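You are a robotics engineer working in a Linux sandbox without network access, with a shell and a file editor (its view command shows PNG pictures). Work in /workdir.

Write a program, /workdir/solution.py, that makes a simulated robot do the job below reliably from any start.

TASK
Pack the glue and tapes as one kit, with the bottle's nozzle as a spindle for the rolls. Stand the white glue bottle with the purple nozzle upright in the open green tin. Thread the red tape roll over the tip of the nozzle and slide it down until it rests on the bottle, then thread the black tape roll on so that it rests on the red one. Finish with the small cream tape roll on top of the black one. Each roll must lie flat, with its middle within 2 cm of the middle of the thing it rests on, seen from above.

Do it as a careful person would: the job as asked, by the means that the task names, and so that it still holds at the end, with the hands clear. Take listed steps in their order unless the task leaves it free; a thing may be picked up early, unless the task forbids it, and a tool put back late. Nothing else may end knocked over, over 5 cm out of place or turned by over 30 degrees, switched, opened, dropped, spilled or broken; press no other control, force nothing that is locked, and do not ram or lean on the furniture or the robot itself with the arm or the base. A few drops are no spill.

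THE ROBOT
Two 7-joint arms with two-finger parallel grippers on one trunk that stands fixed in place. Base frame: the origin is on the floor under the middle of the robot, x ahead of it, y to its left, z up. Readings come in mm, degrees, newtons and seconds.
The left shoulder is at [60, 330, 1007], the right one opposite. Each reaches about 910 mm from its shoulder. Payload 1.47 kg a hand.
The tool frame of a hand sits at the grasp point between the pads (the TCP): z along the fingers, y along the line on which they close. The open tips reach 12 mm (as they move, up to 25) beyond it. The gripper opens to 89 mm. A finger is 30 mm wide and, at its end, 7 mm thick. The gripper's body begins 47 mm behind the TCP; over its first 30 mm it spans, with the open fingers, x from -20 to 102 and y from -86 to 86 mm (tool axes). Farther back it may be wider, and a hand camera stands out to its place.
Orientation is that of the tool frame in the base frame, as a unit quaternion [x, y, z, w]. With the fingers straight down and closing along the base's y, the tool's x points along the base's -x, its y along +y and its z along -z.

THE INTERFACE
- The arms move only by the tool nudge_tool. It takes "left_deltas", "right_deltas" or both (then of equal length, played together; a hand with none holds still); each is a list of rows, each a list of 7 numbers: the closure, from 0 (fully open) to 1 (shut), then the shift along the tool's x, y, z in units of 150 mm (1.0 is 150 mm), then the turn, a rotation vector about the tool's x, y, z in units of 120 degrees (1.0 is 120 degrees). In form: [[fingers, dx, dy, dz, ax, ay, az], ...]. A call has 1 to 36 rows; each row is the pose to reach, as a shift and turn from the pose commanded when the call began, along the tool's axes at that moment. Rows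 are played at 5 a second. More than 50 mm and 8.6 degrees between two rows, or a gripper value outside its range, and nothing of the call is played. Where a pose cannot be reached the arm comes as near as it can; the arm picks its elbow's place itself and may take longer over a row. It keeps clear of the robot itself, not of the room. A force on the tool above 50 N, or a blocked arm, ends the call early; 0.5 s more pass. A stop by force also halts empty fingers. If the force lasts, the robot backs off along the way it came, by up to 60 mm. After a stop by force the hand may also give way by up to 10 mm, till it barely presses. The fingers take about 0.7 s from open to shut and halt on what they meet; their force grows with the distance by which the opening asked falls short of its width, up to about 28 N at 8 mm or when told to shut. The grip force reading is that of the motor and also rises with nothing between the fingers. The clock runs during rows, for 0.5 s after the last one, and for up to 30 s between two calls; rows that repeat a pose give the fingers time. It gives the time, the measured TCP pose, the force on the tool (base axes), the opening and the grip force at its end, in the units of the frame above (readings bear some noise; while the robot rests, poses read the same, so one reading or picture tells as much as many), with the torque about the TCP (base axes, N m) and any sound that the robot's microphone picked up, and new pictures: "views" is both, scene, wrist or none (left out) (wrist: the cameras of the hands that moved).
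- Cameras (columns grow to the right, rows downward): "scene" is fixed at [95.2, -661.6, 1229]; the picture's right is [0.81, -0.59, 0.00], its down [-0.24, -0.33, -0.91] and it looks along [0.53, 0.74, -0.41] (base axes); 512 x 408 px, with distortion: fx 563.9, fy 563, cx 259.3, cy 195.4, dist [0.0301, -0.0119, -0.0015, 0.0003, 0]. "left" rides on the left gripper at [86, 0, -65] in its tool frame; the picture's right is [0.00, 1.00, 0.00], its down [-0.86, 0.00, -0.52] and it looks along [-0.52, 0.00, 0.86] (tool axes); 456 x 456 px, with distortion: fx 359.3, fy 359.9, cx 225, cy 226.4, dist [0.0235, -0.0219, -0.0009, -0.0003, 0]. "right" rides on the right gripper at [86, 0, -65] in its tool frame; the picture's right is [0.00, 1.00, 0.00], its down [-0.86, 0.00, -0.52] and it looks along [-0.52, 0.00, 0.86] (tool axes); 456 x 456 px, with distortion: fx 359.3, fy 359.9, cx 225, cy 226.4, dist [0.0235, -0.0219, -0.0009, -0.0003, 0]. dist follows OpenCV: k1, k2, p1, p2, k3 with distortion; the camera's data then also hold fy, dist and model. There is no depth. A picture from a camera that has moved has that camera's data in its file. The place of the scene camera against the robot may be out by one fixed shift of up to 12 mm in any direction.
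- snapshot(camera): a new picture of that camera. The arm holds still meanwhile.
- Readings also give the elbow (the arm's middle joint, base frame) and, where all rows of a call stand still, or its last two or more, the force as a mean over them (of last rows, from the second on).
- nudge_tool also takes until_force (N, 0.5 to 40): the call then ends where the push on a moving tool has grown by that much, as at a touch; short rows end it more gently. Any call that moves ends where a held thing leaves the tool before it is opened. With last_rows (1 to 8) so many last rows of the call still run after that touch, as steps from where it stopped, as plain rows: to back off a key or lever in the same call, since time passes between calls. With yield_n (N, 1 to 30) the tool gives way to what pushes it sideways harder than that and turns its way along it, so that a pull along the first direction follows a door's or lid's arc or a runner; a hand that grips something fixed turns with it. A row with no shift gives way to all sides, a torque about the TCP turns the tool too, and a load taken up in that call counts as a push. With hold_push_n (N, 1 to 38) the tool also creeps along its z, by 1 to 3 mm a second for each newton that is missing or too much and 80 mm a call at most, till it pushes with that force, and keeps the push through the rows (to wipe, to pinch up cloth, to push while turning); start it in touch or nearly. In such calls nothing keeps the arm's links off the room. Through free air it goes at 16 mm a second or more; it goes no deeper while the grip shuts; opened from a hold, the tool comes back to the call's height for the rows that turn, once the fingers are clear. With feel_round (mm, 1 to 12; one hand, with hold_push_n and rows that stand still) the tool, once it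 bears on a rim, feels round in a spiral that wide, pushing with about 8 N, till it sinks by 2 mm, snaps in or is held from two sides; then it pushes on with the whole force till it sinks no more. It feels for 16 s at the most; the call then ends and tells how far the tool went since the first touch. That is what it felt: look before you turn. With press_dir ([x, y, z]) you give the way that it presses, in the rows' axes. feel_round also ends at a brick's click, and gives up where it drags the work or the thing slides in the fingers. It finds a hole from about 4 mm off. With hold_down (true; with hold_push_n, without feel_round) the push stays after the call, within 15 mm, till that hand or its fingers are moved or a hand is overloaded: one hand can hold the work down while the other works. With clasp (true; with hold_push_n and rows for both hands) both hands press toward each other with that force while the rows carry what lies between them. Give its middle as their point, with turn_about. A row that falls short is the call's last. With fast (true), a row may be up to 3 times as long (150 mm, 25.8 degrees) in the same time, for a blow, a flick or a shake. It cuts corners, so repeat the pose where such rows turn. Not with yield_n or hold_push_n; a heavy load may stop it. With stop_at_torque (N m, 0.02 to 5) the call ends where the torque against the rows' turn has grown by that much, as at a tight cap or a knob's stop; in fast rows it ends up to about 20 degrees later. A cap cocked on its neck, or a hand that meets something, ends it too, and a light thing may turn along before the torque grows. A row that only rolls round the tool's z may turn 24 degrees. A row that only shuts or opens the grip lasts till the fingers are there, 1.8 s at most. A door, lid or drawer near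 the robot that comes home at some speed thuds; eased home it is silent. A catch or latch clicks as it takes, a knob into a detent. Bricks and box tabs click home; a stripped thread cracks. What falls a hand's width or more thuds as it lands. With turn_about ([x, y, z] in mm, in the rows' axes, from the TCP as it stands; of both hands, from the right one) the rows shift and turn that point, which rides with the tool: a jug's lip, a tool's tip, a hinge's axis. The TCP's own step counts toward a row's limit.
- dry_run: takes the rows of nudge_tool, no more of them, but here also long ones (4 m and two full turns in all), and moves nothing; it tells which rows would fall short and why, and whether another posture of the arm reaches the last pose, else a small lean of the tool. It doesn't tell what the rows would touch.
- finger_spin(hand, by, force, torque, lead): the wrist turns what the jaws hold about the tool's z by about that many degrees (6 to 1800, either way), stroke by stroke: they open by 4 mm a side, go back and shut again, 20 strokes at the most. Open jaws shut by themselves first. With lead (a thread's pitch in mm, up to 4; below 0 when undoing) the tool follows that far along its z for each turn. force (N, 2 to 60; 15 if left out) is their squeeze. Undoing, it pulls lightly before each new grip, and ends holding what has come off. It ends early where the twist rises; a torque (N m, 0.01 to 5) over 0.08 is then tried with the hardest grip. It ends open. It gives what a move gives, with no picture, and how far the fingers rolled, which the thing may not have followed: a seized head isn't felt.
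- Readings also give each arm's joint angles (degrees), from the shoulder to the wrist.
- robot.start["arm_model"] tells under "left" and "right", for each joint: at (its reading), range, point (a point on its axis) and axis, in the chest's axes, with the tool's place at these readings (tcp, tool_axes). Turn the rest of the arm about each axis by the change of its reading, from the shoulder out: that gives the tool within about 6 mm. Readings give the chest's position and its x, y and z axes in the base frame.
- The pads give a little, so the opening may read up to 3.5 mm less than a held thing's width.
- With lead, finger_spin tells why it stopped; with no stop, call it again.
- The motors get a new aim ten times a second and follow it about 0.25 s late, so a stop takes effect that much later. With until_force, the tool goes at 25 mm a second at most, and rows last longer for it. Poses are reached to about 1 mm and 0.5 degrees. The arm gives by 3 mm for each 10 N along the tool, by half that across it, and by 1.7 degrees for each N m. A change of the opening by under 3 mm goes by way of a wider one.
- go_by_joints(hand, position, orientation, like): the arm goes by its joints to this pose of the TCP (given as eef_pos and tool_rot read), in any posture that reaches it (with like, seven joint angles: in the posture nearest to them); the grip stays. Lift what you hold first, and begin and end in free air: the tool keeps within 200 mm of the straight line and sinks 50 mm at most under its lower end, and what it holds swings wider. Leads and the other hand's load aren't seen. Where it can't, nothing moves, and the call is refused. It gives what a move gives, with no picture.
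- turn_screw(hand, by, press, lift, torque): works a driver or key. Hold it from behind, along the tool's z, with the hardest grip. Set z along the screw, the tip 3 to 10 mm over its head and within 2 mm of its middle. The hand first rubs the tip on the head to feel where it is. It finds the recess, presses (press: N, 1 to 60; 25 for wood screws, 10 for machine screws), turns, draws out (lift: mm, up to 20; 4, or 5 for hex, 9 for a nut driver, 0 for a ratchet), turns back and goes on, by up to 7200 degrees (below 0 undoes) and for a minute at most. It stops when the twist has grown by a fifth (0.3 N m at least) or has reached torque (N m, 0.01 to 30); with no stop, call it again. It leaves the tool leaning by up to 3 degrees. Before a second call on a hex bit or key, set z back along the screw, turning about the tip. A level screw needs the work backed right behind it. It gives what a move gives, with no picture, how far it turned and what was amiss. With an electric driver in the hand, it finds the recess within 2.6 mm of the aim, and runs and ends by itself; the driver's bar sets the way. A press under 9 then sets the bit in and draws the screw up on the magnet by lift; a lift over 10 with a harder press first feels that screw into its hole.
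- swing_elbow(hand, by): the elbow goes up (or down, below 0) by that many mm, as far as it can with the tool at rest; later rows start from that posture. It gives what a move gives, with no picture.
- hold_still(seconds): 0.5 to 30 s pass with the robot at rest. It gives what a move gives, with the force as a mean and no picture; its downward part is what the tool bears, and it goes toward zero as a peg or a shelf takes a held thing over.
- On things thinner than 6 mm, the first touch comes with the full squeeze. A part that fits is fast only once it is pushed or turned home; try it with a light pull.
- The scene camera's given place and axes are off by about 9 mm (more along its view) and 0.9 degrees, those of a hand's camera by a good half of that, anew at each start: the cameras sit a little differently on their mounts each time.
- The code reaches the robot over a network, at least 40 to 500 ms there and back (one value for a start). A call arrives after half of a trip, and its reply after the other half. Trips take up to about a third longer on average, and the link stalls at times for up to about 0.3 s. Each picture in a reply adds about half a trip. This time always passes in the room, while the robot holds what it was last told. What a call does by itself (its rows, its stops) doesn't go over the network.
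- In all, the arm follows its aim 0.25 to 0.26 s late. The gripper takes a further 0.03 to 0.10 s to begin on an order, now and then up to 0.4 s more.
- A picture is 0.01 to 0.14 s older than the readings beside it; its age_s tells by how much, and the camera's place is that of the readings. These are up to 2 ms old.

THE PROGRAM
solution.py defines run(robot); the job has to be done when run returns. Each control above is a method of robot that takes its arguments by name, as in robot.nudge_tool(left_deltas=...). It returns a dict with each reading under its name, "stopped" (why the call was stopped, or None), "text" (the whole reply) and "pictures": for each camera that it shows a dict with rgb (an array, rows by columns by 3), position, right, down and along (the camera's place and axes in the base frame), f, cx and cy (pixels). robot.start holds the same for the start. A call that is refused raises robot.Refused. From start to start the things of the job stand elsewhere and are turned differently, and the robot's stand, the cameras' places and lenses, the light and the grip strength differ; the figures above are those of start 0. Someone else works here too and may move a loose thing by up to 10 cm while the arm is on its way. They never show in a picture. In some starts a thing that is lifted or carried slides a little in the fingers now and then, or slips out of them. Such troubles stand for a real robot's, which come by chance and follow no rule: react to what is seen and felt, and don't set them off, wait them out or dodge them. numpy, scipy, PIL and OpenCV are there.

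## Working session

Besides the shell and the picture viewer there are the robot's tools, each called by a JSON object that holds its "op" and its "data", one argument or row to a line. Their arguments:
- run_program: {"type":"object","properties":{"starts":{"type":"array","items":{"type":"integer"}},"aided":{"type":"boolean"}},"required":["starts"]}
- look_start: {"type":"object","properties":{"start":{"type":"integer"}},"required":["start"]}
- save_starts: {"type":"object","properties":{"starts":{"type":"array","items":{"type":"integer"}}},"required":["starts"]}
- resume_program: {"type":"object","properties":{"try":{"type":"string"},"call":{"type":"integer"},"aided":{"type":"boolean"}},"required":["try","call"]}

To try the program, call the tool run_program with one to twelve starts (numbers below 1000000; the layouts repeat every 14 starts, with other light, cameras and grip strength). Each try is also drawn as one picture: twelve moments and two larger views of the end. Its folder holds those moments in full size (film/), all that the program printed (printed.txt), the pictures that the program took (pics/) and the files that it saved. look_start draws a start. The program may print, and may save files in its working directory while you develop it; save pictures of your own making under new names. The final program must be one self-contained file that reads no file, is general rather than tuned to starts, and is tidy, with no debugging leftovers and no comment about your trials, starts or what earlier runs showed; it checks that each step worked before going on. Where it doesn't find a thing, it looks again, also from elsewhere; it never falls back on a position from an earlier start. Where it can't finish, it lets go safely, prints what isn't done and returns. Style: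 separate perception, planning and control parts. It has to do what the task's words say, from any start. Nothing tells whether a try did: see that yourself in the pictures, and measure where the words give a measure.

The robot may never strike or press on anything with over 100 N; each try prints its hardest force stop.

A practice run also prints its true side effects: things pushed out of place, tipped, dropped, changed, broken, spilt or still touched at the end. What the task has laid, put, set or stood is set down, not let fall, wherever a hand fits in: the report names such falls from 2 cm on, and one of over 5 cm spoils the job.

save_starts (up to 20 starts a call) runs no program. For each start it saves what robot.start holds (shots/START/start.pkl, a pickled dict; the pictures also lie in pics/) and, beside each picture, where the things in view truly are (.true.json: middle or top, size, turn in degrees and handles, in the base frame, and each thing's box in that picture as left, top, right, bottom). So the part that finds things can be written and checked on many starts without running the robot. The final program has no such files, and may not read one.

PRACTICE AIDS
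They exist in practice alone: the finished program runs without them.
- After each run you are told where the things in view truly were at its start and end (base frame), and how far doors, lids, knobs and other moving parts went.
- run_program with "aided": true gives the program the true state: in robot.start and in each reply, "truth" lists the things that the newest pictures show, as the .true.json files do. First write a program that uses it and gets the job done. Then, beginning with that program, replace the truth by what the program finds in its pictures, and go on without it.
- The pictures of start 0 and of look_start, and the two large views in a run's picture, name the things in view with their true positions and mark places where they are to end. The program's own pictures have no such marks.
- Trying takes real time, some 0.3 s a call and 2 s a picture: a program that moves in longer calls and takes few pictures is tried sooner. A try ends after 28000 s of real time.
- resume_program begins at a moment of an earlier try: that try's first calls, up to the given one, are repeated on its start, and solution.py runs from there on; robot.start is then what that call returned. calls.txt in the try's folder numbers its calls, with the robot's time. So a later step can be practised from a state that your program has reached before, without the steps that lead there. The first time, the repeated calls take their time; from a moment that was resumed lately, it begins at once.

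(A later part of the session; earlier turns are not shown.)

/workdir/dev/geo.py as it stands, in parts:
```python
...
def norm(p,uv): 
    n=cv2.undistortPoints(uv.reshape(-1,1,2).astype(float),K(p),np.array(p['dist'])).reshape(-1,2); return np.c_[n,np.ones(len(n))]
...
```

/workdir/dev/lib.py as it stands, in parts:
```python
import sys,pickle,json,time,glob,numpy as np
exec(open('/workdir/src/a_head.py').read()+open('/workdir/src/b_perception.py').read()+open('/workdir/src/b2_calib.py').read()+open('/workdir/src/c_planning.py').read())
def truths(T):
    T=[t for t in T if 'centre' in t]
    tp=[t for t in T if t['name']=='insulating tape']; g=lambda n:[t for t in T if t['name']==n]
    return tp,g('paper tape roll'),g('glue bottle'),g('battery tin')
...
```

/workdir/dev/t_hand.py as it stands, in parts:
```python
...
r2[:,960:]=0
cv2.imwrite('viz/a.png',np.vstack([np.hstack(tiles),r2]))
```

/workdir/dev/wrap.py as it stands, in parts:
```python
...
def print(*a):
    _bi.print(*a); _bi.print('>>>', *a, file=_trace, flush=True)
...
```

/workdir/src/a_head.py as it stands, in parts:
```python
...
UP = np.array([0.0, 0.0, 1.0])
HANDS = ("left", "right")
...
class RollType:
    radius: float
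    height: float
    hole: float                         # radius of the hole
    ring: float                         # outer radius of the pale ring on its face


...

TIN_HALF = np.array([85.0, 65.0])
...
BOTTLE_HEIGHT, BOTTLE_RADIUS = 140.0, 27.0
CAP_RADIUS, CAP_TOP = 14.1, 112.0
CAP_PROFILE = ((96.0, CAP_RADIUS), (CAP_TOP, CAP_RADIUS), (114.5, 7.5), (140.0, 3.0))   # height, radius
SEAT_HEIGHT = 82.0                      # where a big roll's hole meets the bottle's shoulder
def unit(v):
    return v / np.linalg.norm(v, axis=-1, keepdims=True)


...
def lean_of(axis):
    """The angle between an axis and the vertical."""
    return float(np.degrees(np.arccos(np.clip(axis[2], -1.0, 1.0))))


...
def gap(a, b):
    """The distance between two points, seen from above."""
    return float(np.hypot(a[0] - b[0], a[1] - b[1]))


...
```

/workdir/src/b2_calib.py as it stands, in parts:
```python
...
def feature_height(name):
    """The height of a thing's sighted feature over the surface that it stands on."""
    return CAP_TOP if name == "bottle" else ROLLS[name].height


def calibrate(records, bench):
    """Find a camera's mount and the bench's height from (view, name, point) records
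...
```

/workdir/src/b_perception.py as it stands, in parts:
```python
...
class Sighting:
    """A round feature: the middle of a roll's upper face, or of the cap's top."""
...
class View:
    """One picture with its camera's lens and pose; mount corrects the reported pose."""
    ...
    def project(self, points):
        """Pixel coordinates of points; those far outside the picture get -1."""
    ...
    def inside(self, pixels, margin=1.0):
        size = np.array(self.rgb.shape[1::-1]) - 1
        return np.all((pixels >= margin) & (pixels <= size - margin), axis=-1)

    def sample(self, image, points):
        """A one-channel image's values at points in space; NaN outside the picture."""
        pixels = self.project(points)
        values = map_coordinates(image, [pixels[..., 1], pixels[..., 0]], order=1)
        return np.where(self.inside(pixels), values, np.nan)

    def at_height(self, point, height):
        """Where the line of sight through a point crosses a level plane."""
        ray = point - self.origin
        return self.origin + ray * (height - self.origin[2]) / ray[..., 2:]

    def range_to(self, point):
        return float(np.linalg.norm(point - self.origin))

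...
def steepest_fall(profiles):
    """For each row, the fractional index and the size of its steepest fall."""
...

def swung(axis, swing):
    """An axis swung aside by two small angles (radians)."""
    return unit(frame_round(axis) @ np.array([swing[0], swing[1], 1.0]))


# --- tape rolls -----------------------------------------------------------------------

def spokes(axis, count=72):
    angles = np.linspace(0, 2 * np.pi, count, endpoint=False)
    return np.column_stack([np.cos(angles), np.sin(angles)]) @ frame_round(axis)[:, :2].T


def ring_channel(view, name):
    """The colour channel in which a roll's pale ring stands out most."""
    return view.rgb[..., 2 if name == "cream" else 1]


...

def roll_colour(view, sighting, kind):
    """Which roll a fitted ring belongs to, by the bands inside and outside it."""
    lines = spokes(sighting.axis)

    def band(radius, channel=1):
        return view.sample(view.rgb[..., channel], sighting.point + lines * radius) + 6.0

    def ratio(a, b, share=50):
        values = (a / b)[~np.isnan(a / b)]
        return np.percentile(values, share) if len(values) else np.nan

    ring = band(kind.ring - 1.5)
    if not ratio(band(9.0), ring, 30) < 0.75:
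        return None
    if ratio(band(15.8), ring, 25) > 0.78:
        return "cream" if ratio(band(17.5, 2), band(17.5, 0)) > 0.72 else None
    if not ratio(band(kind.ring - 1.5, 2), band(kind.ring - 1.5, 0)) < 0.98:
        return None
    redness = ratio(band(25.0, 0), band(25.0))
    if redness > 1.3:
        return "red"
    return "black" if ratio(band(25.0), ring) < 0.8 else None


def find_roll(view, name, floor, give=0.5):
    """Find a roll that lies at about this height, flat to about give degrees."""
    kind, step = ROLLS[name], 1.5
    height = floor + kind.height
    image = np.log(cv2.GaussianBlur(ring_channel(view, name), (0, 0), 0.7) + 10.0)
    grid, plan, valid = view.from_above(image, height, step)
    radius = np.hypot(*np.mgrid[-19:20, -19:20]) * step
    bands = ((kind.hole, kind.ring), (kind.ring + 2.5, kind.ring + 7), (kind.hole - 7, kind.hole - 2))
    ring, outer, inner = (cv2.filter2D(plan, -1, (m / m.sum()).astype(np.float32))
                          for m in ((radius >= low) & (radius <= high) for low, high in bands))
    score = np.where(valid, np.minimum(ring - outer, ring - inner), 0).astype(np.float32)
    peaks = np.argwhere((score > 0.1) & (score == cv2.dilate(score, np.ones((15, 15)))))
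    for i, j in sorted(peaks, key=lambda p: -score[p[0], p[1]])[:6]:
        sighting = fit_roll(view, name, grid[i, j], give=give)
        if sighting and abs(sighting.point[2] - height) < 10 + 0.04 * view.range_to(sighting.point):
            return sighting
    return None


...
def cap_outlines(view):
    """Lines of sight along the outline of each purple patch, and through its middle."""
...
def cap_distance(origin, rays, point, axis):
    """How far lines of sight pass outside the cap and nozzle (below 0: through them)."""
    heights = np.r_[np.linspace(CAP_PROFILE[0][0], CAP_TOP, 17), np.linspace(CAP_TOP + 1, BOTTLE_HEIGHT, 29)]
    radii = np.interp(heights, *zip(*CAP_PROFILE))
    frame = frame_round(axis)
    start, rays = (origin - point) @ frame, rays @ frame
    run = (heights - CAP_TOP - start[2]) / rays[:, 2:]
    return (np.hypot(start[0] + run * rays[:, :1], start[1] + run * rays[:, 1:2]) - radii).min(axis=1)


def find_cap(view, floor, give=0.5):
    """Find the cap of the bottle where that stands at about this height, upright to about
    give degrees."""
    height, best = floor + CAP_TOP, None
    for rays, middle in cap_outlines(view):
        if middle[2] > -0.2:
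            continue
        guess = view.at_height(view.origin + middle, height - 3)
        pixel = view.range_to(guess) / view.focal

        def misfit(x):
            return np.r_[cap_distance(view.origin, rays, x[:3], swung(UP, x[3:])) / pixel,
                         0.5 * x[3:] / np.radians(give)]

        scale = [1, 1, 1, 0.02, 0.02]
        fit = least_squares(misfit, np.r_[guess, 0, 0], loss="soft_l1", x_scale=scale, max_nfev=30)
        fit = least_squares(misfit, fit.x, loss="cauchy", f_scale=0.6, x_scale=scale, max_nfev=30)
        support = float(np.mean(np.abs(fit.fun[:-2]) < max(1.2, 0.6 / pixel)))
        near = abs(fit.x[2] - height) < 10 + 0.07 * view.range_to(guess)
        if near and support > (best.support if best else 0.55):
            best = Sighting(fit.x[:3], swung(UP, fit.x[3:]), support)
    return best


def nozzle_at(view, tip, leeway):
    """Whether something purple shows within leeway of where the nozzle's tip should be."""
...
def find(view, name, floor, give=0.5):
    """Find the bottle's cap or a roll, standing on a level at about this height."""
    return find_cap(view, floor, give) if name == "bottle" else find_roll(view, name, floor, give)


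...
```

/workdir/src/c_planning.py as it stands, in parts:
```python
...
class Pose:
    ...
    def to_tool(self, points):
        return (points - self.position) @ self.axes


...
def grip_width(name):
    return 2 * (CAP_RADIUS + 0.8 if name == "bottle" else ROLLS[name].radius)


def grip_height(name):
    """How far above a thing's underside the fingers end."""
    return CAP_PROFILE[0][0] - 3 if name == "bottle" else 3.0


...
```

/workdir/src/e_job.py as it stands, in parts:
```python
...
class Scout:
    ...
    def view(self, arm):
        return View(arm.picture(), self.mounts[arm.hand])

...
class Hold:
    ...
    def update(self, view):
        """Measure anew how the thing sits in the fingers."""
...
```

{"op": "run_program", "data": {
  "starts": [1,2,3,4,5,6],
  "aided": true
}}

```text
start 1: the program ran to its end; ended at 229 s after 96 calls; force stops 0; side effects: none; picture: runs/009_start1/film.png
truly, at the start (base frame, mm): glue bottle middle [490.0, -40.0, 820.0], turned 35.0 degrees; battery tin top [620.0, 20.0, 754.0], turned -90.0 degrees; insulating tape middle [711.0, 336.0, 759.0], turned 84.0 degrees; insulating tape middle [547.0, 154.0, 759.0], turned 94.0 degrees; paper tape roll middle [514.0, 39.0, 760.0], turned -171.0 degrees; battery tin middle [620.0, 20.0, 775.0], turned -90.0 degrees; anticlockwise propeller middle [739.0, 685.0, 980.0], turned -90.0 degrees; earphone splitter middle [766.0, 424.0, 753.0], turned 165.0 degrees
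truly, at the end (base frame, mm): glue bottle middle [624.0, 23.0, 824.0], turned 34.0 degrees; battery tin top [620.0, 20.0, 754.0], turned -90.0 degrees; insulating tape middle [624.0, 22.0, 845.0], turned 46.0 degrees; insulating tape middle [625.0, 22.0, 864.0], turned 100.0 degrees; paper tape roll middle [624.0, 22.0, 884.0], turned -178.0 degrees; anticlockwise propeller middle [739.0, 685.0, 980.0], turned -90.0 degrees
truly, parts that move: transmitter power switch slides from 0 (shut) to 8 (open) mm: 0 at the start, 0 to 0 on the way, 0 at the end; roll trim slider slides from -8 (shut) to 8 (open) mm: -0 at the start, -0 to -0 on the way, -0 at the end; bind button slides from 0 (shut) to 2 (open) mm: -0 at the start, -0 to -0 on the way, -0 at the end; front right motor turns from 0 (shut) to 360 (open) degrees: -0 at the start, -0 to -0 on the way, -0 at the end; pitch stick turns from 0 (shut) to 24 (open) degrees: 0 at the start, 0 to 0 on the way, 0 at the end; yaw trim slider slides from -8 (shut) to 8 (open) mm: -0 at the start, -0 to -0 on the way, -0 at the end; pitch trim slider slides from -8 (shut) to 8 (open) mm: -0 at the start, -0 to -0 on the way, -0 at the end; sprung minus contact slides from 0 (shut) to 5 (open) mm: -0 at the start, -0 to -0 on the way, -0 at the end
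hold unseen bottle
hold unseen bottle
review bottle 3.9 -0.7 3.0 0.82
thread red 0 -1.3 [0.1 0.2 0. ]
review red 0.7 -1.1 1.7 0.92
thread black 0 -1.1 [-0.8 -0.  -0. ]
review black 0.6 -1.4 0.3 1.0
hold unseen cream
hold unseen cream
thread cream 0 -0.5 [-0.2 -0.1  0. ]
review cream 0.3 0.2 0.8 0.79

start 2: the program ran to its end; ended at 234 s after 108 calls; force stops 0; side effects: none; picture: runs/009_start2/film.png
truly, at the start (base frame, mm): glue bottle middle [695.0, -245.0, 820.0], turned -152.0 degrees; battery tin top [582.0, 17.0, 754.0], turned -19.0 degrees; insulating tape middle [649.0, 161.0, 759.0], turned 13.0 degrees; insulating tape middle [542.0, 185.0, 759.0], turned 24.0 degrees; paper tape roll middle [534.0, -112.0, 760.0], turned -95.0 degrees; battery tin middle [582.0, 17.0, 775.0], turned -19.0 degrees
truly, at the end (base frame, mm): glue bottle middle [589.0, 19.0, 824.0], turned -126.0 degrees; battery tin top [582.0, 17.0, 754.0], turned -19.0 degrees; insulating tape middle [589.0, 19.0, 844.0], turned 0.0 degrees; insulating tape middle [590.0, 18.0, 863.0], turned 75.0 degrees; paper tape roll middle [590.0, 20.0, 883.0], turned -85.0 degrees
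truly, parts that move: transmitter power switch slides from 0 (shut) to 8 (open) mm: 0 at the start, 0 to 0 on the way, 0 at the end; roll trim slider slides from -8 (shut) to 8 (open) mm: -0 at the start, -0 to -0 on the way, -0 at the end; bind button slides from 0 (shut) to 2 (open) mm: -0 at the start, -0 to -0 on the way, -0 at the end; pitch stick turns from 0 (shut) to 24 (open) degrees: 0 at the start, 0 to 0 on the way, 0 at the end; yaw trim slider slides from -8 (shut) to 8 (open) mm: -0 at the start, -0 to -0 on the way, -0 at the end; roll gimbal turns from 0 (shut) to 24 (open) degrees: -0 at the start, -0 to -0 on the way, -0 at the end
review bottle 6.6 -2.0 0.8 0.79
thread red 0 -3.5 [ 0.2 -0.2 -0. ]
review red 2.3 -5.1 4.1 0.9
While threading the black roll onto the red one: it is no longer where it was.
thread black 0 -3.6 [-0.2  0.1 -0. ]
review black 1.8 -4.0 0.3 1.0
hold unseen cream
hold unseen cream
hold unseen cream
no nozzle
hold unseen cream
hold unseen cream
thread cream 1 -1.1 [ 0.1 -0.  -0. ]
review cream 1.4 1.7 1.4 0.74

start 3: the program ran to its end; ended at 222 s after 94 calls; force stops 0; side effects: none; picture: runs/009_start3/film.png
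truly, at the start (base frame, mm): glue bottle middle [688.0, -200.0, 820.0], turned -25.0 degrees; battery tin top [574.0, 137.0, 754.0], turned 73.0 degrees; insulating tape middle [725.0, 217.0, 759.0], turned -143.0 degrees; insulating tape middle [615.0, 481.0, 759.0], turned 59.0 degrees; paper tape roll middle [553.0, -222.0, 760.0], turned -76.0 degrees; battery tin middle [574.0, 137.0, 775.0], turned 73.0 degrees
truly, at the end (base frame, mm): glue bottle middle [579.0, 139.0, 824.0], turned 6.0 degrees; battery tin top [574.0, 137.0, 754.0], turned 73.0 degrees; insulating tape middle [579.0, 139.0, 845.0], turned -154.0 degrees; insulating tape middle [579.0, 139.0, 864.0], turned 32.0 degrees; paper tape roll middle [579.0, 140.0, 884.0], turned -46.0 degrees; battery tin middle [574.0, 137.0, 775.0], turned 73.0 degrees
truly, parts that move: transmitter power switch slides from 0 (shut) to 8 (open) mm: 0 at the start, 0 to 0 on the way, 0 at the end; roll trim slider slides from -8 (shut) to 8 (open) mm: -0 at the start, -0 to -0 on the way, -0 at the end; pitch stick turns from 0 (shut) to 24 (open) degrees: 0 at the start, 0 to 0 on the way, 0 at the end; roll gimbal turns from 0 (shut) to 24 (open) degrees: -0 at the start, -0 to -0 on the way, -0 at the end; pitch trim slider slides from -8 (shut) to 8 (open) mm: -0 at the start, -0 to -0 on the way, -0 at the end; right channel knob turns from 0 (shut) to 270 (open) degrees: 0 at the start, 0 to 0 on the way, 0 at the end; antenna turns from 0 (shut) to 90 (open) degrees: 0 at the start, 0 to 0 on the way, 0 at the end; front right motor turns from 0 (shut) to 360 (open) degrees: -0 at the start, -0 to -0 on the way, -0 at the end
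hold unseen bottle
review bottle 3.7 0.2 1.2 0.98
thread red 0 -1.7 [-0.1  0.4 -0. ]
review red 1.0 -1.8 0.0 0.96
While threading the black roll onto the red one: it is no longer where it was.
thread black 0 -1.7 [-0.5  0.   0. ]
review black 0.5 -2.4 0.7 1.0
hold unseen cream
hold unseen cream
thread cream 0 -0.7 [ 0.3  0.5 -0. ]
review cream 0.4 0.4 0.6 0.79

start 4: the program ran to its end; ended at 388 s after 180 calls; force stops 0; side effects: none; picture: runs/009_start4/film.png
truly, at the start (base frame, mm): glue bottle middle [715.0, -363.0, 820.0], turned -178.0 degrees; battery tin top [666.0, 21.0, 754.0], turned -125.0 degrees; insulating tape middle [671.0, 258.0, 759.0], turned 140.0 degrees; insulating tape middle [862.0, 298.0, 759.0], turned -89.0 degrees; paper tape roll middle [698.0, -278.0, 760.0], turned 83.0 degrees; battery tin middle [666.0, 21.0, 775.0], turned -125.0 degrees
truly, at the end (base frame, mm): glue bottle middle [670.0, 23.0, 824.0], turned -144.0 degrees; battery tin top [666.0, 21.0, 754.0], turned -125.0 degrees; insulating tape middle [671.0, 23.0, 844.0], turned 120.0 degrees; insulating tape middle [671.0, 22.0, 863.0], turned -113.0 degrees; paper tape roll middle [671.0, 20.0, 883.0], turned 107.0 degrees
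truly, parts that move: transmitter power switch slides from 0 (shut) to 8 (open) mm: 0 at the start, 0 to 0 on the way, 0 at the end; bind button slides from 0 (shut) to 2 (open) mm: -0 at the start, -0 to -0 on the way, -0 at the end; roll trim slider slides from -8 (shut) to 8 (open) mm: -0 at the start, -0 to -0 on the way, -0 at the end; pitch stick turns from 0 (shut) to 24 (open) degrees: 0 at the start, 0 to 0 on the way, 0 at the end; pitch trim slider slides from -8 (shut) to 8 (open) mm: -0 at the start, -0 to -0 on the way, -0 at the end; throttle trim slider slides from -8 (shut) to 8 (open) mm: -0 at the start, -0 to -0 on the way, -0 at the end; roll gimbal turns from 0 (shut) to 24 (open) degrees: -0 at the start, -0 to -0 on the way, -0 at the end; right channel knob turns from 0 (shut) to 270 (open) degrees: 0 at the start, 0 to 0 on the way, 0 at the end
review bottle 3.9 -4.1 0.9 0.82
thread red 0 -0.6 [ 0.1  0.6 -0. ]
review red 0.7 -1.9 2.7 0.97
thread black 0 -0.9 [1.  0.3 0. ]
review black 1.3 -1.0 0.5 1.0
While laying the cream roll on the black one: it is no longer where it was.
While laying the cream roll on the black one: it is no longer where it was.
While laying the cream roll on the black one: it is no longer where it was.
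While laying the cream roll on the black one: it is no longer where it was.
While laying the cream roll on the black one: it is no longer where it was.
While laying the cream roll on the black one: it is no longer where it was.
While laying the cream roll on the black one: it is no longer where it was.
hold unseen cream
hold unseen cream
hold unseen cream
thread cream 0 -1.2 [0.2 1.1 0. ]
review cream 2.0 -1.9 0.7 0.75

start 5: the program ran to its end; ended at 241 s after 94 calls; force stops 0; side effects: none; picture: runs/009_start5/film.png
truly, at the start (base frame, mm): glue bottle middle [640.0, -120.0, 820.0], turned 93.0 degrees; battery tin top [645.0, 33.0, 754.0], turned 15.0 degrees; insulating tape middle [788.0, 250.0, 759.0], turned 110.0 degrees; insulating tape middle [613.0, 321.0, 759.0], turned -153.0 degrees; paper tape roll middle [725.0, -306.0, 760.0], turned -112.0 degrees; battery tin middle [645.0, 33.0, 775.0], turned 15.0 degrees
truly, at the end (base frame, mm): glue bottle middle [648.0, 34.0, 824.0], turned 108.0 degrees; battery tin top [645.0, 33.0, 754.0], turned 15.0 degrees; insulating tape middle [648.0, 34.0, 844.0], turned 85.0 degrees; insulating tape middle [649.0, 34.0, 863.0], turned 178.0 degrees; paper tape roll middle [649.0, 34.0, 883.0], turned -78.0 degrees
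truly, parts that move: transmitter power switch slides from 0 (shut) to 8 (open) mm: 0 at the start, 0 to 0 on the way, 0 at the end; roll trim slider slides from -8 (shut) to 8 (open) mm: -0 at the start, -0 to -0 on the way, -0 at the end; pitch stick turns from 0 (shut) to 24 (open) degrees: 0 at the start, 0 to 0 on the way, 0 at the end; front left motor turns from 0 (shut) to 360 (open) degrees: 0 at the start, 0 to 0 on the way, 0 at the end; right channel knob turns from 0 (shut) to 270 (open) degrees: 0 at the start, 0 to 0 on the way, 0 at the end; antenna turns from 0 (shut) to 90 (open) degrees: 0 at the start, 0 to 0 on the way, 0 at the end; left channel knob turns from 0 (shut) to 270 (open) degrees: 0 at the start, 0 to 0 on the way, 0 at the end; sprung minus contact slides from 0 (shut) to 5 (open) mm: -0 at the start, -0 to -0 on the way, -0 at the end
review bottle 3.5 -2.3 1.1 0.87
thread red 0 0.4 [ 0.3 -0.1 -0. ]
review red 0.7 -0.3 1.3 1.0
thread black 0 -0.3 [-0.4 -0.6 -0. ]
review black 0.8 -0.7 0.3 1.0
hold unseen cream
hold unseen cream
thread cream 0 -0.9 [ 1.4 -0.2 -0. ]
review cream 0.6 0.8 0.7 0.76

start 6: the program ran to its end; ended at 258 s after 104 calls; force stops 0; side effects: none; picture: runs/009_start6/film.png
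truly, at the start (base frame, mm): glue bottle middle [803.0, -406.0, 820.0], turned 103.0 degrees; battery tin top [720.0, 20.0, 754.0], turned -90.0 degrees; insulating tape middle [596.0, 106.0, 759.0], turned -110.0 degrees; insulating tape middle [858.0, 306.0, 759.0], turned 62.0 degrees; paper tape roll middle [570.0, -190.0, 760.0], turned 6.0 degrees
truly, at the end (base frame, mm): glue bottle middle [727.0, 22.0, 824.0], turned 136.0 degrees; battery tin top [720.0, 20.0, 754.0], turned -90.0 degrees; insulating tape middle [727.0, 23.0, 845.0], turned -121.0 degrees; insulating tape middle [728.0, 23.0, 864.0], turned 42.0 degrees; paper tape roll middle [729.0, 23.0, 884.0], turned 29.0 degrees
truly, parts that move: transmitter power switch slides from 0 (shut) to 8 (open) mm: 0 at the start, 0 to 0 on the way, 0 at the end; roll trim slider slides from -8 (shut) to 8 (open) mm: -0 at the start, -0 to -0 on the way, -0 at the end; bind button slides from 0 (shut) to 2 (open) mm: -0 at the start, -0 to -0 on the way, -0 at the end; pitch stick turns from 0 (shut) to 24 (open) degrees: 0 at the start, 0 to 0 on the way, 0 at the end; roll gimbal turns from 0 (shut) to 24 (open) degrees: -0 at the start, -0 to -0 on the way, -0 at the end; pitch trim slider slides from -8 (shut) to 8 (open) mm: -0 at the start, -0 to -0 on the way, -0 at the end; yaw trim slider slides from -8 (shut) to 8 (open) mm: -0 at the start, -0 to -0 on the way, -0 at the end; sprung minus contact slides from 0 (shut) to 5 (open) mm: -0 at the start, -0 to -0 on the way, -0 at the end
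review bottle 7.4 -2.0 2.4 0.83
While threading the red roll onto the bottle: it is no longer where it was.
thread red 0 -1.5 [ 1.5  0.2 -0. ]
review red 0.9 -1.5 2.8 0.9
thread black 0 -2.0 [ 1.1 -0.8 -0. ]
review black 1.1 -1.0 0.3 1.0
hold unseen cream
hold unseen cream
thread cream 0 -0.8 [0.  0.2 0. ]
review cream 2.4 3.5 18.1 0.74
review cream 0.6 0.1 0.9 0.89
```

```bash
cd /workdir; cat >> dev/lib.py <<'EOF'
def load(run): return pickle.load(open(f'/workdir/runs/{run}/log.pkl','rb'))
def tracks(L):
    """per log entry: dict name->truth for the things reported in that entry (fresh pictures only)"""
    last={}
    for e in L:
        if not e['pictures'] or not e['truth']: yield e,{}; continue
        tp,cr,bo,ti=truths(e['truth']); d={}
        if cr: d['cream']=cr[0]
        if bo: d['bottle']=bo[0]
        if ti: d['tin']=ti[0]
        if len(tp)==2: d['red'],d['black']=tp
        elif len(tp)==1:
            c=[n for n in('red','black') if n in last]
            if len(c)==2:
                held=[n for n in c if abs(e[e['hand']+'_gripper_width']-60.5)<4 and gap(tp[0]['centre'],e[e['hand']+'_eef_pos'])<25]
                n=min(c,key=lambda n:np.linalg.norm(np.subtract(last[n]['centre'],tp[0]['centre'])))
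                if held: n=last.get('held',n)
                d[n]=tp[0]
        for n in('red','black'):
            if n in d and np.linalg.norm(np.subtract(d[n]['centre'],e[e['hand']+'_eef_pos']))<30: last['held']=n
        last.update(d); yield e,d
def tool(e):
    h=e['hand']; return Pose(np.array(e[h+'_eef_pos']),Rotation.from_quat(e[h+'_tool_rot']).as_matrix())
EOF
cat > dev/events.py <<'EOF'
exec(open('dev/lib.py').read())
for run in sys.argv[1:]:
    run=run.split('/')[-1]; L=load(run); last={}; held={}; ev=[]
    for e,d in tracks(L):
        h=e['hand']; T=tool(e)
        for n,t in d.items():
            c=np.array(t['centre']); w=e[h+'_gripper_width']
            inhand=n!='tin' and abs(w-grip_width(n))<5 and np.linalg.norm(c-T.position)<(75 if n=='bottle' else 35)
            if inhand:
                loc=T.to_tool(c)
                if n in held and (np.linalg.norm(loc-held[n][0])>2.5 or abs(t['tilt']-held[n][1])>3): ev.append(f"#{e['n']} {n} SLID {(loc-held[n][0]).round(0)} tilt{t['tilt']}")
                held[n]=(loc,t['tilt']); last.pop(n,None); continue
            if n in held and 'review' not in e['stack']: ev.append(f"#{e['n']} {n} LOST at {c} tilt{t['tilt']}")
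            held.pop(n,None)
            if n in last and np.linalg.norm(c-last[n])>3: ev.append(f"#{e['n']}({e['stack'][-1] if e['stack'][-1]!='picture' else e['stack'][-3]} z{T.position[2]:.0f}) {n} moved {np.linalg.norm(c-last[n]):.0f}"+(f" tilt{t['tilt']}" if t['tilt'] else ''))
            last[n]=c
    print(run,'; '.join(ev))
EOF
python dev/events.py runs/008_start0 runs/009_*; grep -h -B3 'no longer' runs/009_start{2,3,6}/trace.txt | cut -c1-160;  grep -h -m2 -B3 'no longer' runs/009_start4/trace.txt | cut -c1-160
```

```text
008_start0 
009_start1 
009_start2 #64(approach z836) black moved 93
009_start3 #55(approach z777) black moved 95
009_start4 
009_start5 #34 bottle SLID [-0. -0.  1.] tilt4
009_start6 #47(approach z776) red moved 84
#63 watch/view/picture l t151.6 [543, 184, 1000] w83.3 Fz-0.2 pic
#64 pick/approach l t155.1 [540, 185, 836] w83.3 Fz0.3 pic
      T glu [589, 19, 824] t0 | ins [590, 19, 845] t3 | ins [618, 132, 759] t0 | pap [534, -112, 760] t0 | bat [582, 17, 775] t0
>>> While threading the black roll onto the red one: it is no longer where it was.
--
#54 pick/approach l t144.9 [613, 479, 839] w82.1 Fz1.0 pic
#55 pick/approach l t148.4 [613, 480, 777] w82.1 Fz-0.3 pic
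      T glu [579, 139, 824] t0 | ins [579, 139, 845] t0 | ins [576, 394, 759] t0 | pap [553, -222, 760] t0 | bat [574, 137, 775] t0
>>> While threading the black roll onto the red one: it is no longer where it was.
--
#46 pick/approach l t135.6 [593, 107, 838] w82.7 Fz0.4 pic
#47 pick/approach l t140.0 [594, 106, 776] w82.7 Fz0.2 pic
      T glu [727, 22, 824] t0 | ins [605, 190, 759] t0 | ins [858, 306, 759] t0 | pap [570, -190, 760] t0 | bat [720, 20, 775] t0
>>> While threading the red roll onto the bottle: it is no longer where it was.
      T glu [670, 23, 824] t0 | ins [670, 23, 845] t0 | ins [671, 22, 864] t0 | pap [698, -278, 760] t0 | bat [666, 21, 775] t0
#81 watch/view/picture r t204.0 [695, -280, 999] w64.6 Fz0.5 pic
#82 pick/approach r t206.7 [696, -278, 837] w64.6 Fz0.7 pic
>>> While laying the cream roll on the black one: it is no longer where it was.
--
#98 pick/approach/travel r t237.8 [694, -280, 999] w64.6 Fz-0.8
#99 watch/view/picture r t237.8 [694, -280, 999] w64.6 Fz-0.8 pic
#100 pick/approach r t241.5 [695, -279, 840] w64.6 Fz-0.4 pic
>>> While laying the cream roll on the black one: it is no longer where it was.
```

```bash
cd /workdir; cat >> dev/lib.py <<'EOF'
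import os
def mounts(run,L=None):
    f=f'/workdir/runs/{run}/mounts.pkl'
    if os.path.exists(f): return pickle.load(open(f,'rb'))
    L=L or load(run); out={}
    for hand in HANDS:
        rec=[]
        for e in L:
            if 'calibrate' in e['stack'] and hand in e['pictures']:
                v=View(e['pictures'][hand])
                for n in ROLLS:
                    r=find_roll(v,n,750)
                    if r and r.support>0.8: rec.append((v,n,r.point))
        out[hand]=calibrate(rec,750)[0] if len(rec)>3 else np.zeros(6)
    pickle.dump(out,open(f,'wb')); return out
def views(run):
    L=load(run); M=mounts(run,L)
    for e,d in tracks(L):
        for h,p in e['pictures'].items():
            if h in HANDS: yield e,d,View(p,M[h])
EOF
cat > dev/t_capba.py <<'EOF'
exec(open('dev/lib.py').read())
np.set_printoptions(precision=2,suppress=True,linewidth=200)
obs=[]
for run in ['008_start0']+[f'009_start{i}' for i in range(1,7)]:
    for e,d,v in views(run):
        b=d.get('bottle')
        if not b or b['tilt'] or b['foot_top_z'][0]>755 or abs(e[e['hand']+'_gripper_width']-30)<3: continue
        if any(gap(d[n]['centre'],b['centre'])<20 for n in ROLLS if n in d): continue
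        top=np.r_[b['centre'][:2],b['foot_top_z'][0]+112]
        if v.range_to(top)>260: continue
        for rays,mid in cap_outlines(v):
            if np.linalg.norm(np.cross(top-v.origin,mid))<15: obs.append(((run,e['hand'],top[2]),v.origin,rays,top,v.range_to(top)/v.focal)); break
keys=sorted({o[0] for o in obs}); print(len(obs),len(keys))
def dist(origin,rays,pt,P):
    z0,r0,z1,r1,z2,r2,z3,r3=P
    hs=np.r_[np.linspace(z0,z1,12),np.linspace(z1,z2,4)[1:],np.linspace(z2,z3,20)[1:]]; rs=np.interp(hs,[z0,z1,z2,z3],[r0,r1,r2,r3])
    s=origin-pt; run=(hs-112-s[2])/rays[:,2:]
    return (np.hypot(s[0]+run*rays[:,:1],s[1]+run*rays[:,1:2])-rs).min(axis=1)
P0=np.array([96,14.1,112,14.1,114.5,7.5,140,3.])
def res(x):
    return np.r_[np.concatenate([dist(o[1],o[2],o[3]+np.r_[x[8+2*keys.index(o[0]):][:2],0],x[:8])/o[4] for o in obs]),x[8:]*2,(x[:8]-P0)*.3]
f=least_squares(res,np.r_[P0,np.zeros(2*len(keys))],loss='cauchy',f_scale=0.7,max_nfev=40)
print(f.x[:8]); print(f.x[8:].reshape(-1,2).T); print(np.mean(np.abs(f.fun)<1.2),np.mean(np.abs(res(np.r_[P0,f.x[8:]]))<1.2))
EOF
python dev/t_capba.py
```

```text
46 21
[ 97.38  13.71 112.35  14.25 114.11   7.1  138.71   3.44]
[[-0.2  -0.24 -0.63 -0.26  0.48 -0.2   0.68 -0.25 -0.13  0.51  0.48  0.83  1.83  0.73  2.05 -0.12  1.17  0.84 -0.01  0.95  1.13]
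 [ 0.59 -0.55 -0.62 -0.99  0.03 -0.5   0.48  0.7   1.2  -0.89  0.4   0.57  0.58 -1.36 -1.18 -0.14  0.44  0.97 -0.35  0.36  0.41]]
0.7603950931973873 0.6178110562370559
```

```bash
cd /workdir; cat > dev/t_x.py <<'EOF'
exec(open('dev/lib.py').read())
ims=[]
for run in [f'009_start{i}' for i in (2,4,6)]:
    V=[(e,d,v) for e,d,v in views(run) if 'cream' in d and v.range_to(np.array(d['cream']['centre']))<230]
    for e,d,v in V[:1]+V[-5:]:
        t=d['cream']; c=np.r_[t['centre'][:2],t['foot_top_z'][1]]
        g=c+np.stack(np.meshgrid(np.arange(-30,30,.2),np.arange(-30,30,.2),[0]),-1)[:,:,0]
        im=cv2.remap(v.rgb[...,::-1].astype(np.uint8),v.project(g).astype(np.float32),None,cv2.INTER_CUBIC)
        r=find_roll(v,'cream',t['foot_top_z'][0],10)
        cv2.putText(im,f"{e['n']} {r and round(r.support,2)}",(3,14),0,.5,(0,255,255)); ims.append(im)
while len(ims)%6: ims.append(ims[0]*0)
cv2.imwrite('viz/a.png',np.vstack([np.hstack(ims[i:i+6]) for i in range(0,len(ims),6)]))
EOF
python dev/t_x.py
```

```text
(no output)
```

View /workdir/viz/a.png

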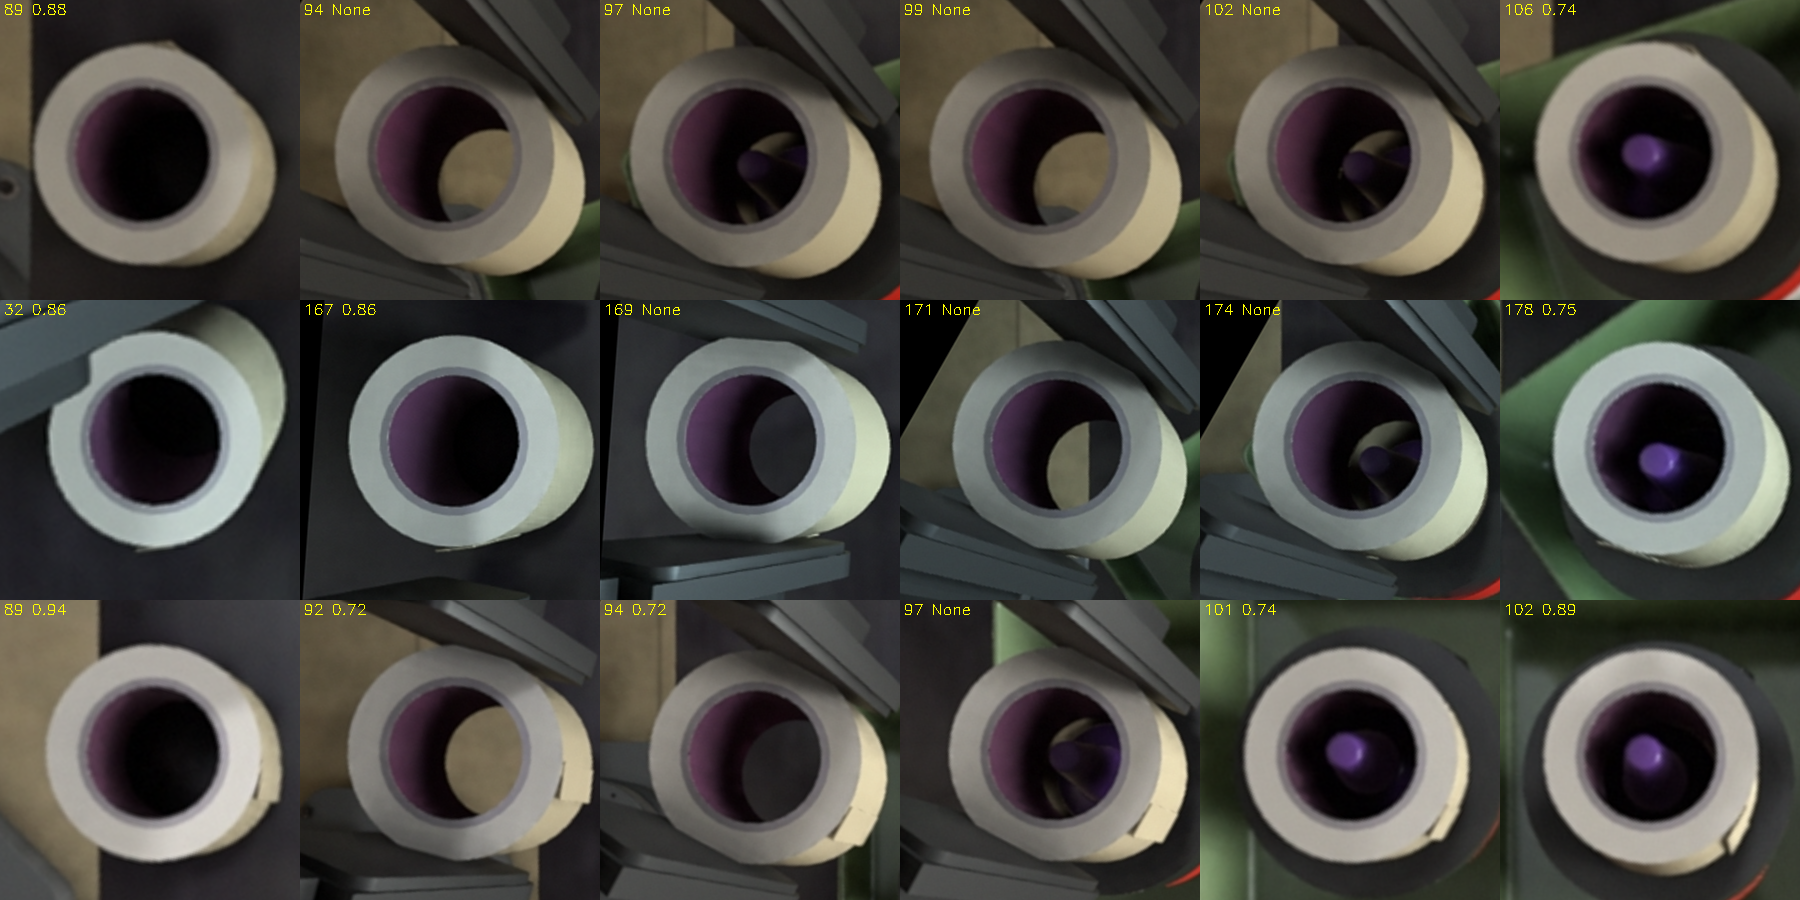

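```bash
cd /workdir; python - <<'EOF'
s=open('src/a_head.py').read()
s=s.replace('''    hole: float                         # radius of the hole
    ring: float                         # outer radius of the pale ring on its face


ROLLS = {"red": RollType(30.5, 19.0, 17.0, 20.5),
         "black": RollType(30.5, 19.0, 17.0, 20.5),
         "cream": RollType(21.5, 21.0, 13.0, 21.5)}''','''    hole: float                         # radius of the hole
    ring: float                         # outer radius of the pale ring on its face
    edges: tuple                        # the ring's clear edges: radius, colour channel, sign outward


ROLLS = {"red": RollType(30.5, 19.0, 17.0, 20.5, ((20.5, 1, -1),)),
         "black": RollType(30.5, 19.0, 17.0, 20.5, ((20.5, 1, -1),)),
         "cream": RollType(21.5, 21.0, 13.2, 21.5, ((21.5, 2, -1), (13.2, 1, 1)))}''')
s=s.replace("CAP_PROFILE = ((96.0, CAP_RADIUS), (CAP_TOP, CAP_RADIUS), (114.5, 7.5), (140.0, 3.0))","CAP_PROFILE = ((97.0, 13.8), (CAP_TOP, 14.2), (114.0, 7.1), (139.0, 3.4))")
open('src/a_head.py','w').write(s)
s=open('src/c_planning.py').read()
s=s.replace("CAP_PROFILE[0][0] - 3 if","CAP_PROFILE[0][0] - 4 if")
open('src/c_planning.py','w').write(s)
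s=open('src/b_perception.py').read()
i=s.index('def ring_channel'); j=s.index('def roll_colour')
s=s[:i]+'''def ring_edges(view, kind, point, axis, span):
    """Lines of sight to the edges of a roll's pale ring within span of where they should be,
    with each one's nominal radius and the number of its spoke."""
    lines, offsets, found = spokes(axis), np.linspace(-span, span, 33), []
    for radius, channel, sign in kind.edges:
        profiles = view.sample(view.rgb[..., channel], point + lines[:, None] * (radius + offsets)[:, None])
        index, strength = steepest_fall(-sign * profiles)
        edge = point + lines * (radius + np.interp(index, np.arange(len(offsets)), offsets))[:, None]
        clear = np.flatnonzero(strength > max(0.15 * np.percentile(strength, 75), 0.15))
        found.append((unit(edge[clear] - view.origin), np.full(len(clear), radius), clear))
    return [np.concatenate(part) for part in zip(*found)]


def fit_roll(view, name, point, axis=UP, give=0.5):
    """Fit a roll's pale ring near a guess; its axis may swing by about give degrees."""
    kind, swing = ROLLS[name], np.zeros(2)
    for span in (4.0, 2.5, 1.5):
        pixel = view.range_to(point) / view.focal
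        rays, radii, numbers = ring_edges(view, kind, point, swung(axis, swing), max(span, 2.5 * pixel))
        if len(rays) < SPOKES / 3:
            return None

        def misfit(x):
            normal = swung(axis, x[3:])
            hits = view.origin + rays * ((x[:3] - view.origin) @ normal / (rays @ normal))[:, None]
            return np.r_[(np.linalg.norm(hits - x[:3], axis=1) - radii) / pixel, 0.3 * x[3:] / np.radians(give)]

        fit = least_squares(misfit, np.r_[point, swing], loss="cauchy", f_scale=0.5,
                            x_scale=[1, 1, 1, 0.02, 0.02], max_nfev=40)
        point, swing = fit.x[:3], fit.x[3:]
    sighting = Sighting(point, swung(axis, swing), len(set(numbers[np.abs(fit.fun[:-2]) < 0.8])) / SPOKES)
    return sighting if sighting.support > 0.68 and roll_colour(view, sighting, kind) == name else None


'''+s[j:]
s=s.replace("def spokes(axis, count=72):","SPOKES = 72\n\n\ndef spokes(axis, count=SPOKES):")
s=s.replace("cv2.GaussianBlur(ring_channel(view, name), (0, 0), 0.7)","cv2.GaussianBlur(view.rgb[..., kind.edges[0][1]], (0, 0), 0.7)")
s=s.replace("np.linspace(CAP_PROFILE[0][0], CAP_TOP, 17), np.linspace(CAP_TOP + 1, BOTTLE_HEIGHT, 29)]","np.linspace(CAP_PROFILE[0][0], CAP_TOP, 16), np.linspace(CAP_TOP + 1, CAP_PROFILE[-1][0], 27)]")
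open('src/b_perception.py','w').write(s)
EOF
cat > dev/t_all.py <<'EOF'
exec(open('dev/lib.py').read())
np.set_printoptions(precision=1,suppress=True,linewidth=200)
names=sys.argv[1].split(','); out=[]
for run in sys.argv[2:]:
    run=run.split('/')[-1]
    for e,d,v in views(run):
        for n in names:
            t=d.get(n)
            if not t or t['tilt']>15: continue
            fl=(t['foot_top_z'][0]+t['foot_top_z'][1])/2-(70 if n=='bottle' else ROLLS[n].height/2); c=np.r_[t['centre'][:2],fl+feature_height(n)]
            if not v.inside(v.project(c),35): continue
            if any(gap(d[m]['centre'],c)<20 and d[m]['centre'][2]>t['centre'][2] and (n!='bottle' or m!='red') for m in ROLLS if m!=n and m in d): continue
            held=abs(e[e['hand']+'_gripper_width']-grip_width(n))<4 and np.linalg.norm(tool(e).position-c)<30
            r=find(v,n,fl,15 if held else 0.5)
            out.append((run,e['n'],n,held,v.range_to(c),None if r is None else (r.point-c,gap(v.at_height(r.point,c[2]),c),lean_of(r.axis),t['tilt'],r.support,r.axis@tool(e).axes),e['stack'][-1]))
for n in names:
    for lab,f in(('held',lambda o:o[3]),('near',lambda o:not o[3] and o[4]<150),('mid',lambda o:not o[3] and 150<=o[4]<280),('far',lambda o:not o[3] and o[4]>=280)):
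        O=[o for o in out if o[2]==n and f(o)]; G=[o[5] for o in O if o[5]]
        if not O: continue
        if G: print(n,lab,f'{len(G)}/{len(O)} dz',np.percentile([g[0][2] for g in G],[0,50,100]),'xy',np.percentile([g[1] for g in G],[50,90,100]),'tilterr',np.percentile([abs(g[2]-g[3]) for g in G],[50,90,100]),'sup',np.percentile([g[4]*100 for g in G],[0,10,50]))
        print('    miss',[(o[0][4:],o[1]) for o in O if not o[5]][:12]) if len(G)<len(O) else None
EOF
python dev/t_all.py cream,red runs/008* runs/009* > viz/s1.txt & python dev/t_all.py bottle,black runs/008* runs/009* > viz/s2.txt; wait; cat viz/s1.txt viz/s2.txt
```

```text
cream held 21/23 dz [-1.1  0.9  2.6] xy [1.2 2.  2.4] tilterr [0.4 0.7 8. ] sup [ 72.2  91.7 100. ]
    miss [('start2', 94), ('start6', 92)]
cream near 9/9 dz [-1.2  0.4  2.4] xy [1.7 2.  2. ] tilterr [0.5 0.7 0.7] sup [100. 100. 100.]
cream mid 29/33 dz [-1.2 -0.1  2.9] xy [1.1 1.8 2.4] tilterr [0.5 0.9 1. ] sup [ 94.4 100.  100. ]
    miss [('start1', 53), ('start1', 56), ('start1', 70), ('start1', 73)]
cream far 85/94 dz [-0.7  2.   7.3] xy [1.2 1.8 4. ] tilterr [0.2 0.5 1.1] sup [100. 100. 100.]
    miss [('start1', 2), ('start1', 7), ('start1', 35), ('start1', 36), ('start1', 41), ('start2', 29), ('start2', 30), ('start2', 35), ('start2', 40)]
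red held 20/21 dz [-2.2 -0.4  0.3] xy [0.9 1.4 1.7] tilterr [0.2 0.3 0.4] sup [100. 100. 100.]
    miss [('start2', 52)]
red near 7/7 dz [-2.  -0.5  0.9] xy [1.  1.5 1.5] tilterr [0.2 0.2 0.2] sup [100. 100. 100.]
red mid 24/24 dz [-4.  -0.8  0. ] xy [0.9 1.6 1.7] tilterr [0.4 1.2 2.8] sup [ 90.3  92.9 100. ]
red far 57/57 dz [-3.8 -0.6  5. ] xy [0.8 1.6 3.4] tilterr [0.1 0.3 0.6] sup [ 69.4 100.  100. ]
bottle held 14/15 dz [-0.7  1.5  5.2] xy [1.7 3.1 3.8] tilterr [1.8 2.5 2.7] sup [61.8 62.6 78.7]
    miss [('start3', 26)]
bottle near 7/14 dz [0.  1.9 3.6] xy [1.2 1.8 2.2] tilterr [1.4 2.1 2.3] sup [84.8 86.  87.6]
    miss [('start0', 54), ('start1', 56), ('start2', 55), ('start3', 45), ('start4', 55), ('start5', 53), ('start6', 62)]
bottle mid 55/56 dz [-5.6  0.9  6.4] xy [0.9 2.1 4.5] tilterr [ 0.8  3.7 28.9] sup [55.1 76.5 84.1]
    miss [('start1', 17)]
bottle far 16/16 dz [-20.8   3.6  11.9] xy [1.4 5.2 6.4] tilterr [ 1.6 21.5 26.3] sup [57.7 67.3 91. ]
black held 21/21 dz [-2.7 -0.6  0.6] xy [0.9 1.5 1.6] tilterr [0.2 0.3 0.7] sup [100. 100. 100.]
black near 9/9 dz [-2.4 -0.6  0.1] xy [1.  1.4 1.5] tilterr [0.2 0.2 0.2] sup [100. 100. 100.]
black mid 23/24 dz [-2.7 -0.7  1.4] xy [0.9 1.5 2.2] tilterr [0.1 0.3 0.4] sup [100. 100. 100.]
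    miss [('start2', 88)]
black far 57/62 dz [-4.6 -1.2  5.4] xy [1.  1.7 2.4] tilterr [0.1 0.3 0.3] sup [100. 100. 100.]
    miss [('start1', 46), ('start1', 47), ('start1', 53), ('start2', 52), ('start2', 59)]
```

```bash
cd /workdir; python - <<'EOF'
s=open('src/b_perception.py').read()
s=s.replace('''def swung(axis, swing):''','''def tamed(errors, scale):
    """Errors whose squares grow only slowly past the scale, so that outliers count for little."""
    return np.sign(errors) * scale * np.sqrt(np.log1p((errors / scale) ** 2))


def swung(axis, swing):''')
s=s.replace('''            return np.r_[(np.linalg.norm(hits - x[:3], axis=1) - radii) / pixel, 0.3 * x[3:] / np.radians(give)]

        fit = least_squares(misfit, np.r_[point, swing], loss="cauchy", f_scale=0.5,
                            x_scale=[1, 1, 1, 0.02, 0.02], max_nfev=40)
        point, swing = fit.x[:3], fit.x[3:]
    sighting = Sighting(point, swung(axis, swing), len(set(numbers[np.abs(fit.fun[:-2]) < 0.8])) / SPOKES)
''','''            return (np.linalg.norm(hits - x[:3], axis=1) - radii) / pixel

        best = fit_round(misfit, np.r_[point, swing], give, (1.5, 0.5))
        point, swing = best[:3], best[3:]
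    sighting = Sighting(point, swung(axis, swing), len(set(numbers[np.abs(misfit(best)) < 0.8])) / SPOKES)
''')
s=s.replace('''# --- tape rolls ---''','''def fit_round(misfit, guess, give, scales):
    """The point and swing (five numbers) of a round thing that leave the least misfit (pixels),
    with a swing of about give degrees expected; outliers are cut back scale by scale."""
    for scale in scales:
        guess = least_squares(lambda x: np.r_[tamed(misfit(x), scale), 0.4 * x[3:] / np.radians(give)],
                              guess, x_scale=[1, 1, 1, 0.02, 0.02], max_nfev=20, ftol=1e-4).x
    return guess


# --- tape rolls ---''')
i=s.index('        def misfit(x):\n            return np.r_[cap_distance'); j=s.index('    return best\n\n\ndef nozzle_at')
s=s[:i]+'''        def misfit(x):
            return cap_distance(view.origin, rays, x[:3], swung(UP, x[3:])) / pixel

        fit = fit_round(misfit, np.r_[guess, 0, 0], give, (5.0, 0.7))
        support = float(np.mean(np.abs(misfit(fit)) < max(1.2, 0.6 / pixel)))
        near = abs(fit[2] - height) < 10 + 0.07 * view.range_to(guess)
        if near and support > (best.support if best else 0.5):
            best = Sighting(fit[:3], swung(UP, fit[3:]), support)
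'''+s[j:]
open('src/b_perception.py','w').write(s)
EOF
cat > dev/show.py <<'EOF'
exec(open('dev/lib.py').read())
ims=[]; cols=int(sys.argv[1])
for a in sys.argv[2:]:
    run,ns=a.split(':'); L=load(run)
    for n in ns.split(','):
        e=[e for e in L if e['n']==int(n)][0]
        for h,p in e['pictures'].items():
            im=np.ascontiguousarray(p['rgb'][...,::-1]); im=cv2.resize(im,(400,400),interpolation=cv2.INTER_AREA)
            cv2.putText(im,f'{run} #{n} {h[0]}',(3,14),0,.5,(0,255,255)); ims.append(im)
while len(ims)%cols: ims.append(ims[0]*0)
cv2.imwrite('viz/a.png',np.vstack([np.hstack(ims[i:i+cols]) for i in range(0,len(ims),cols)]))
EOF
python dev/t_all.py cream,red runs/008* runs/009* > viz/s1.txt & python dev/t_all.py bottle,black runs/008* runs/009* > viz/s2.txt; wait; cat viz/s1.txt viz/s2.txt; python dev/show.py 4 009_start2:94,52,88,29 009_start6:92 009_start3:26 009_start1:17,53
```

```text
cream held 22/23 dz [-1.1  0.8  2.6] xy [1.2 2.  2.4] tilterr [0.5 5.6 7.9] sup [ 68.1  74.2 100. ]
    miss [('start6', 92)]
cream near 9/9 dz [-1.3  0.4  2.4] xy [1.7 2.  2. ] tilterr [0.4 0.6 0.6] sup [100. 100. 100.]
cream mid 29/33 dz [-1.3 -0.1  2.9] xy [1.1 1.8 2.4] tilterr [0.4 0.6 0.7] sup [ 94.4 100.  100. ]
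    miss [('start1', 53), ('start1', 56), ('start1', 70), ('start1', 73)]
cream far 85/94 dz [-0.9  2.   7.1] xy [1.2 1.8 4. ] tilterr [0.1 0.3 0.4] sup [100. 100. 100.]
    miss [('start1', 2), ('start1', 7), ('start1', 35), ('start1', 36), ('start1', 41), ('start2', 29), ('start2', 30), ('start2', 35), ('start2', 40)]
red held 20/21 dz [-2.2 -0.4  0.3] xy [0.9 1.4 1.7] tilterr [0.2 0.3 0.4] sup [100. 100. 100.]
    miss [('start2', 52)]
red near 7/7 dz [-2.  -0.5  0.9] xy [1.  1.5 1.5] tilterr [0.1 0.2 0.2] sup [100. 100. 100.]
red mid 24/24 dz [-4.  -0.7  0.2] xy [0.9 1.6 1.7] tilterr [0.3 2.1 2.9] sup [ 87.5  92.9 100. ]
red far 57/57 dz [-3.8 -0.7  5. ] xy [0.8 1.6 3.4] tilterr [0.1 0.2 0.4] sup [ 69.4 100.  100. ]
bottle held 15/15 dz [-17.6   1.2   5.1] xy [1.6 3.1 3.7] tilterr [ 1.9  2.7 11.4] sup [52.8 62.3 76.6]
bottle near 7/14 dz [-0.   1.8  3.5] xy [1.2 1.8 2.2] tilterr [1.4 1.9 1.9] sup [85.6 86.3 87.6]
    miss [('start0', 54), ('start1', 56), ('start2', 55), ('start3', 45), ('start4', 55), ('start5', 53), ('start6', 62)]
bottle mid 55/56 dz [-5.5  0.6  6. ] xy [0.9 1.9 2.8] tilterr [0.6 1.3 3.5] sup [55.1 76.5 84.2]
    miss [('start1', 17)]
bottle far 16/16 dz [-19.8   1.5  11.3] xy [1.4 1.9 2. ] tilterr [1.2 1.4 1.5] sup [62.  65.2 92.2]
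black held 21/21 dz [-2.7 -0.6  0.6] xy [0.9 1.5 1.6] tilterr [0.2 0.3 0.7] sup [100. 100. 100.]
black near 9/9 dz [-2.4 -0.6  0.1] xy [1.  1.4 1.5] tilterr [0.2 0.2 0.2] sup [100. 100. 100.]
black mid 23/24 dz [-2.7 -0.7  1.4] xy [0.9 1.5 2.2] tilterr [0.1 0.2 0.3] sup [100. 100. 100.]
    miss [('start2', 88)]
black far 57/62 dz [-4.6 -1.2  5.4] xy [1.  1.7 2.4] tilterr [0.1 0.2 0.2] sup [100. 100. 100.]
    miss [('start1', 46), ('start1', 47), ('start1', 53), ('start2', 52), ('start2', 59)]
```

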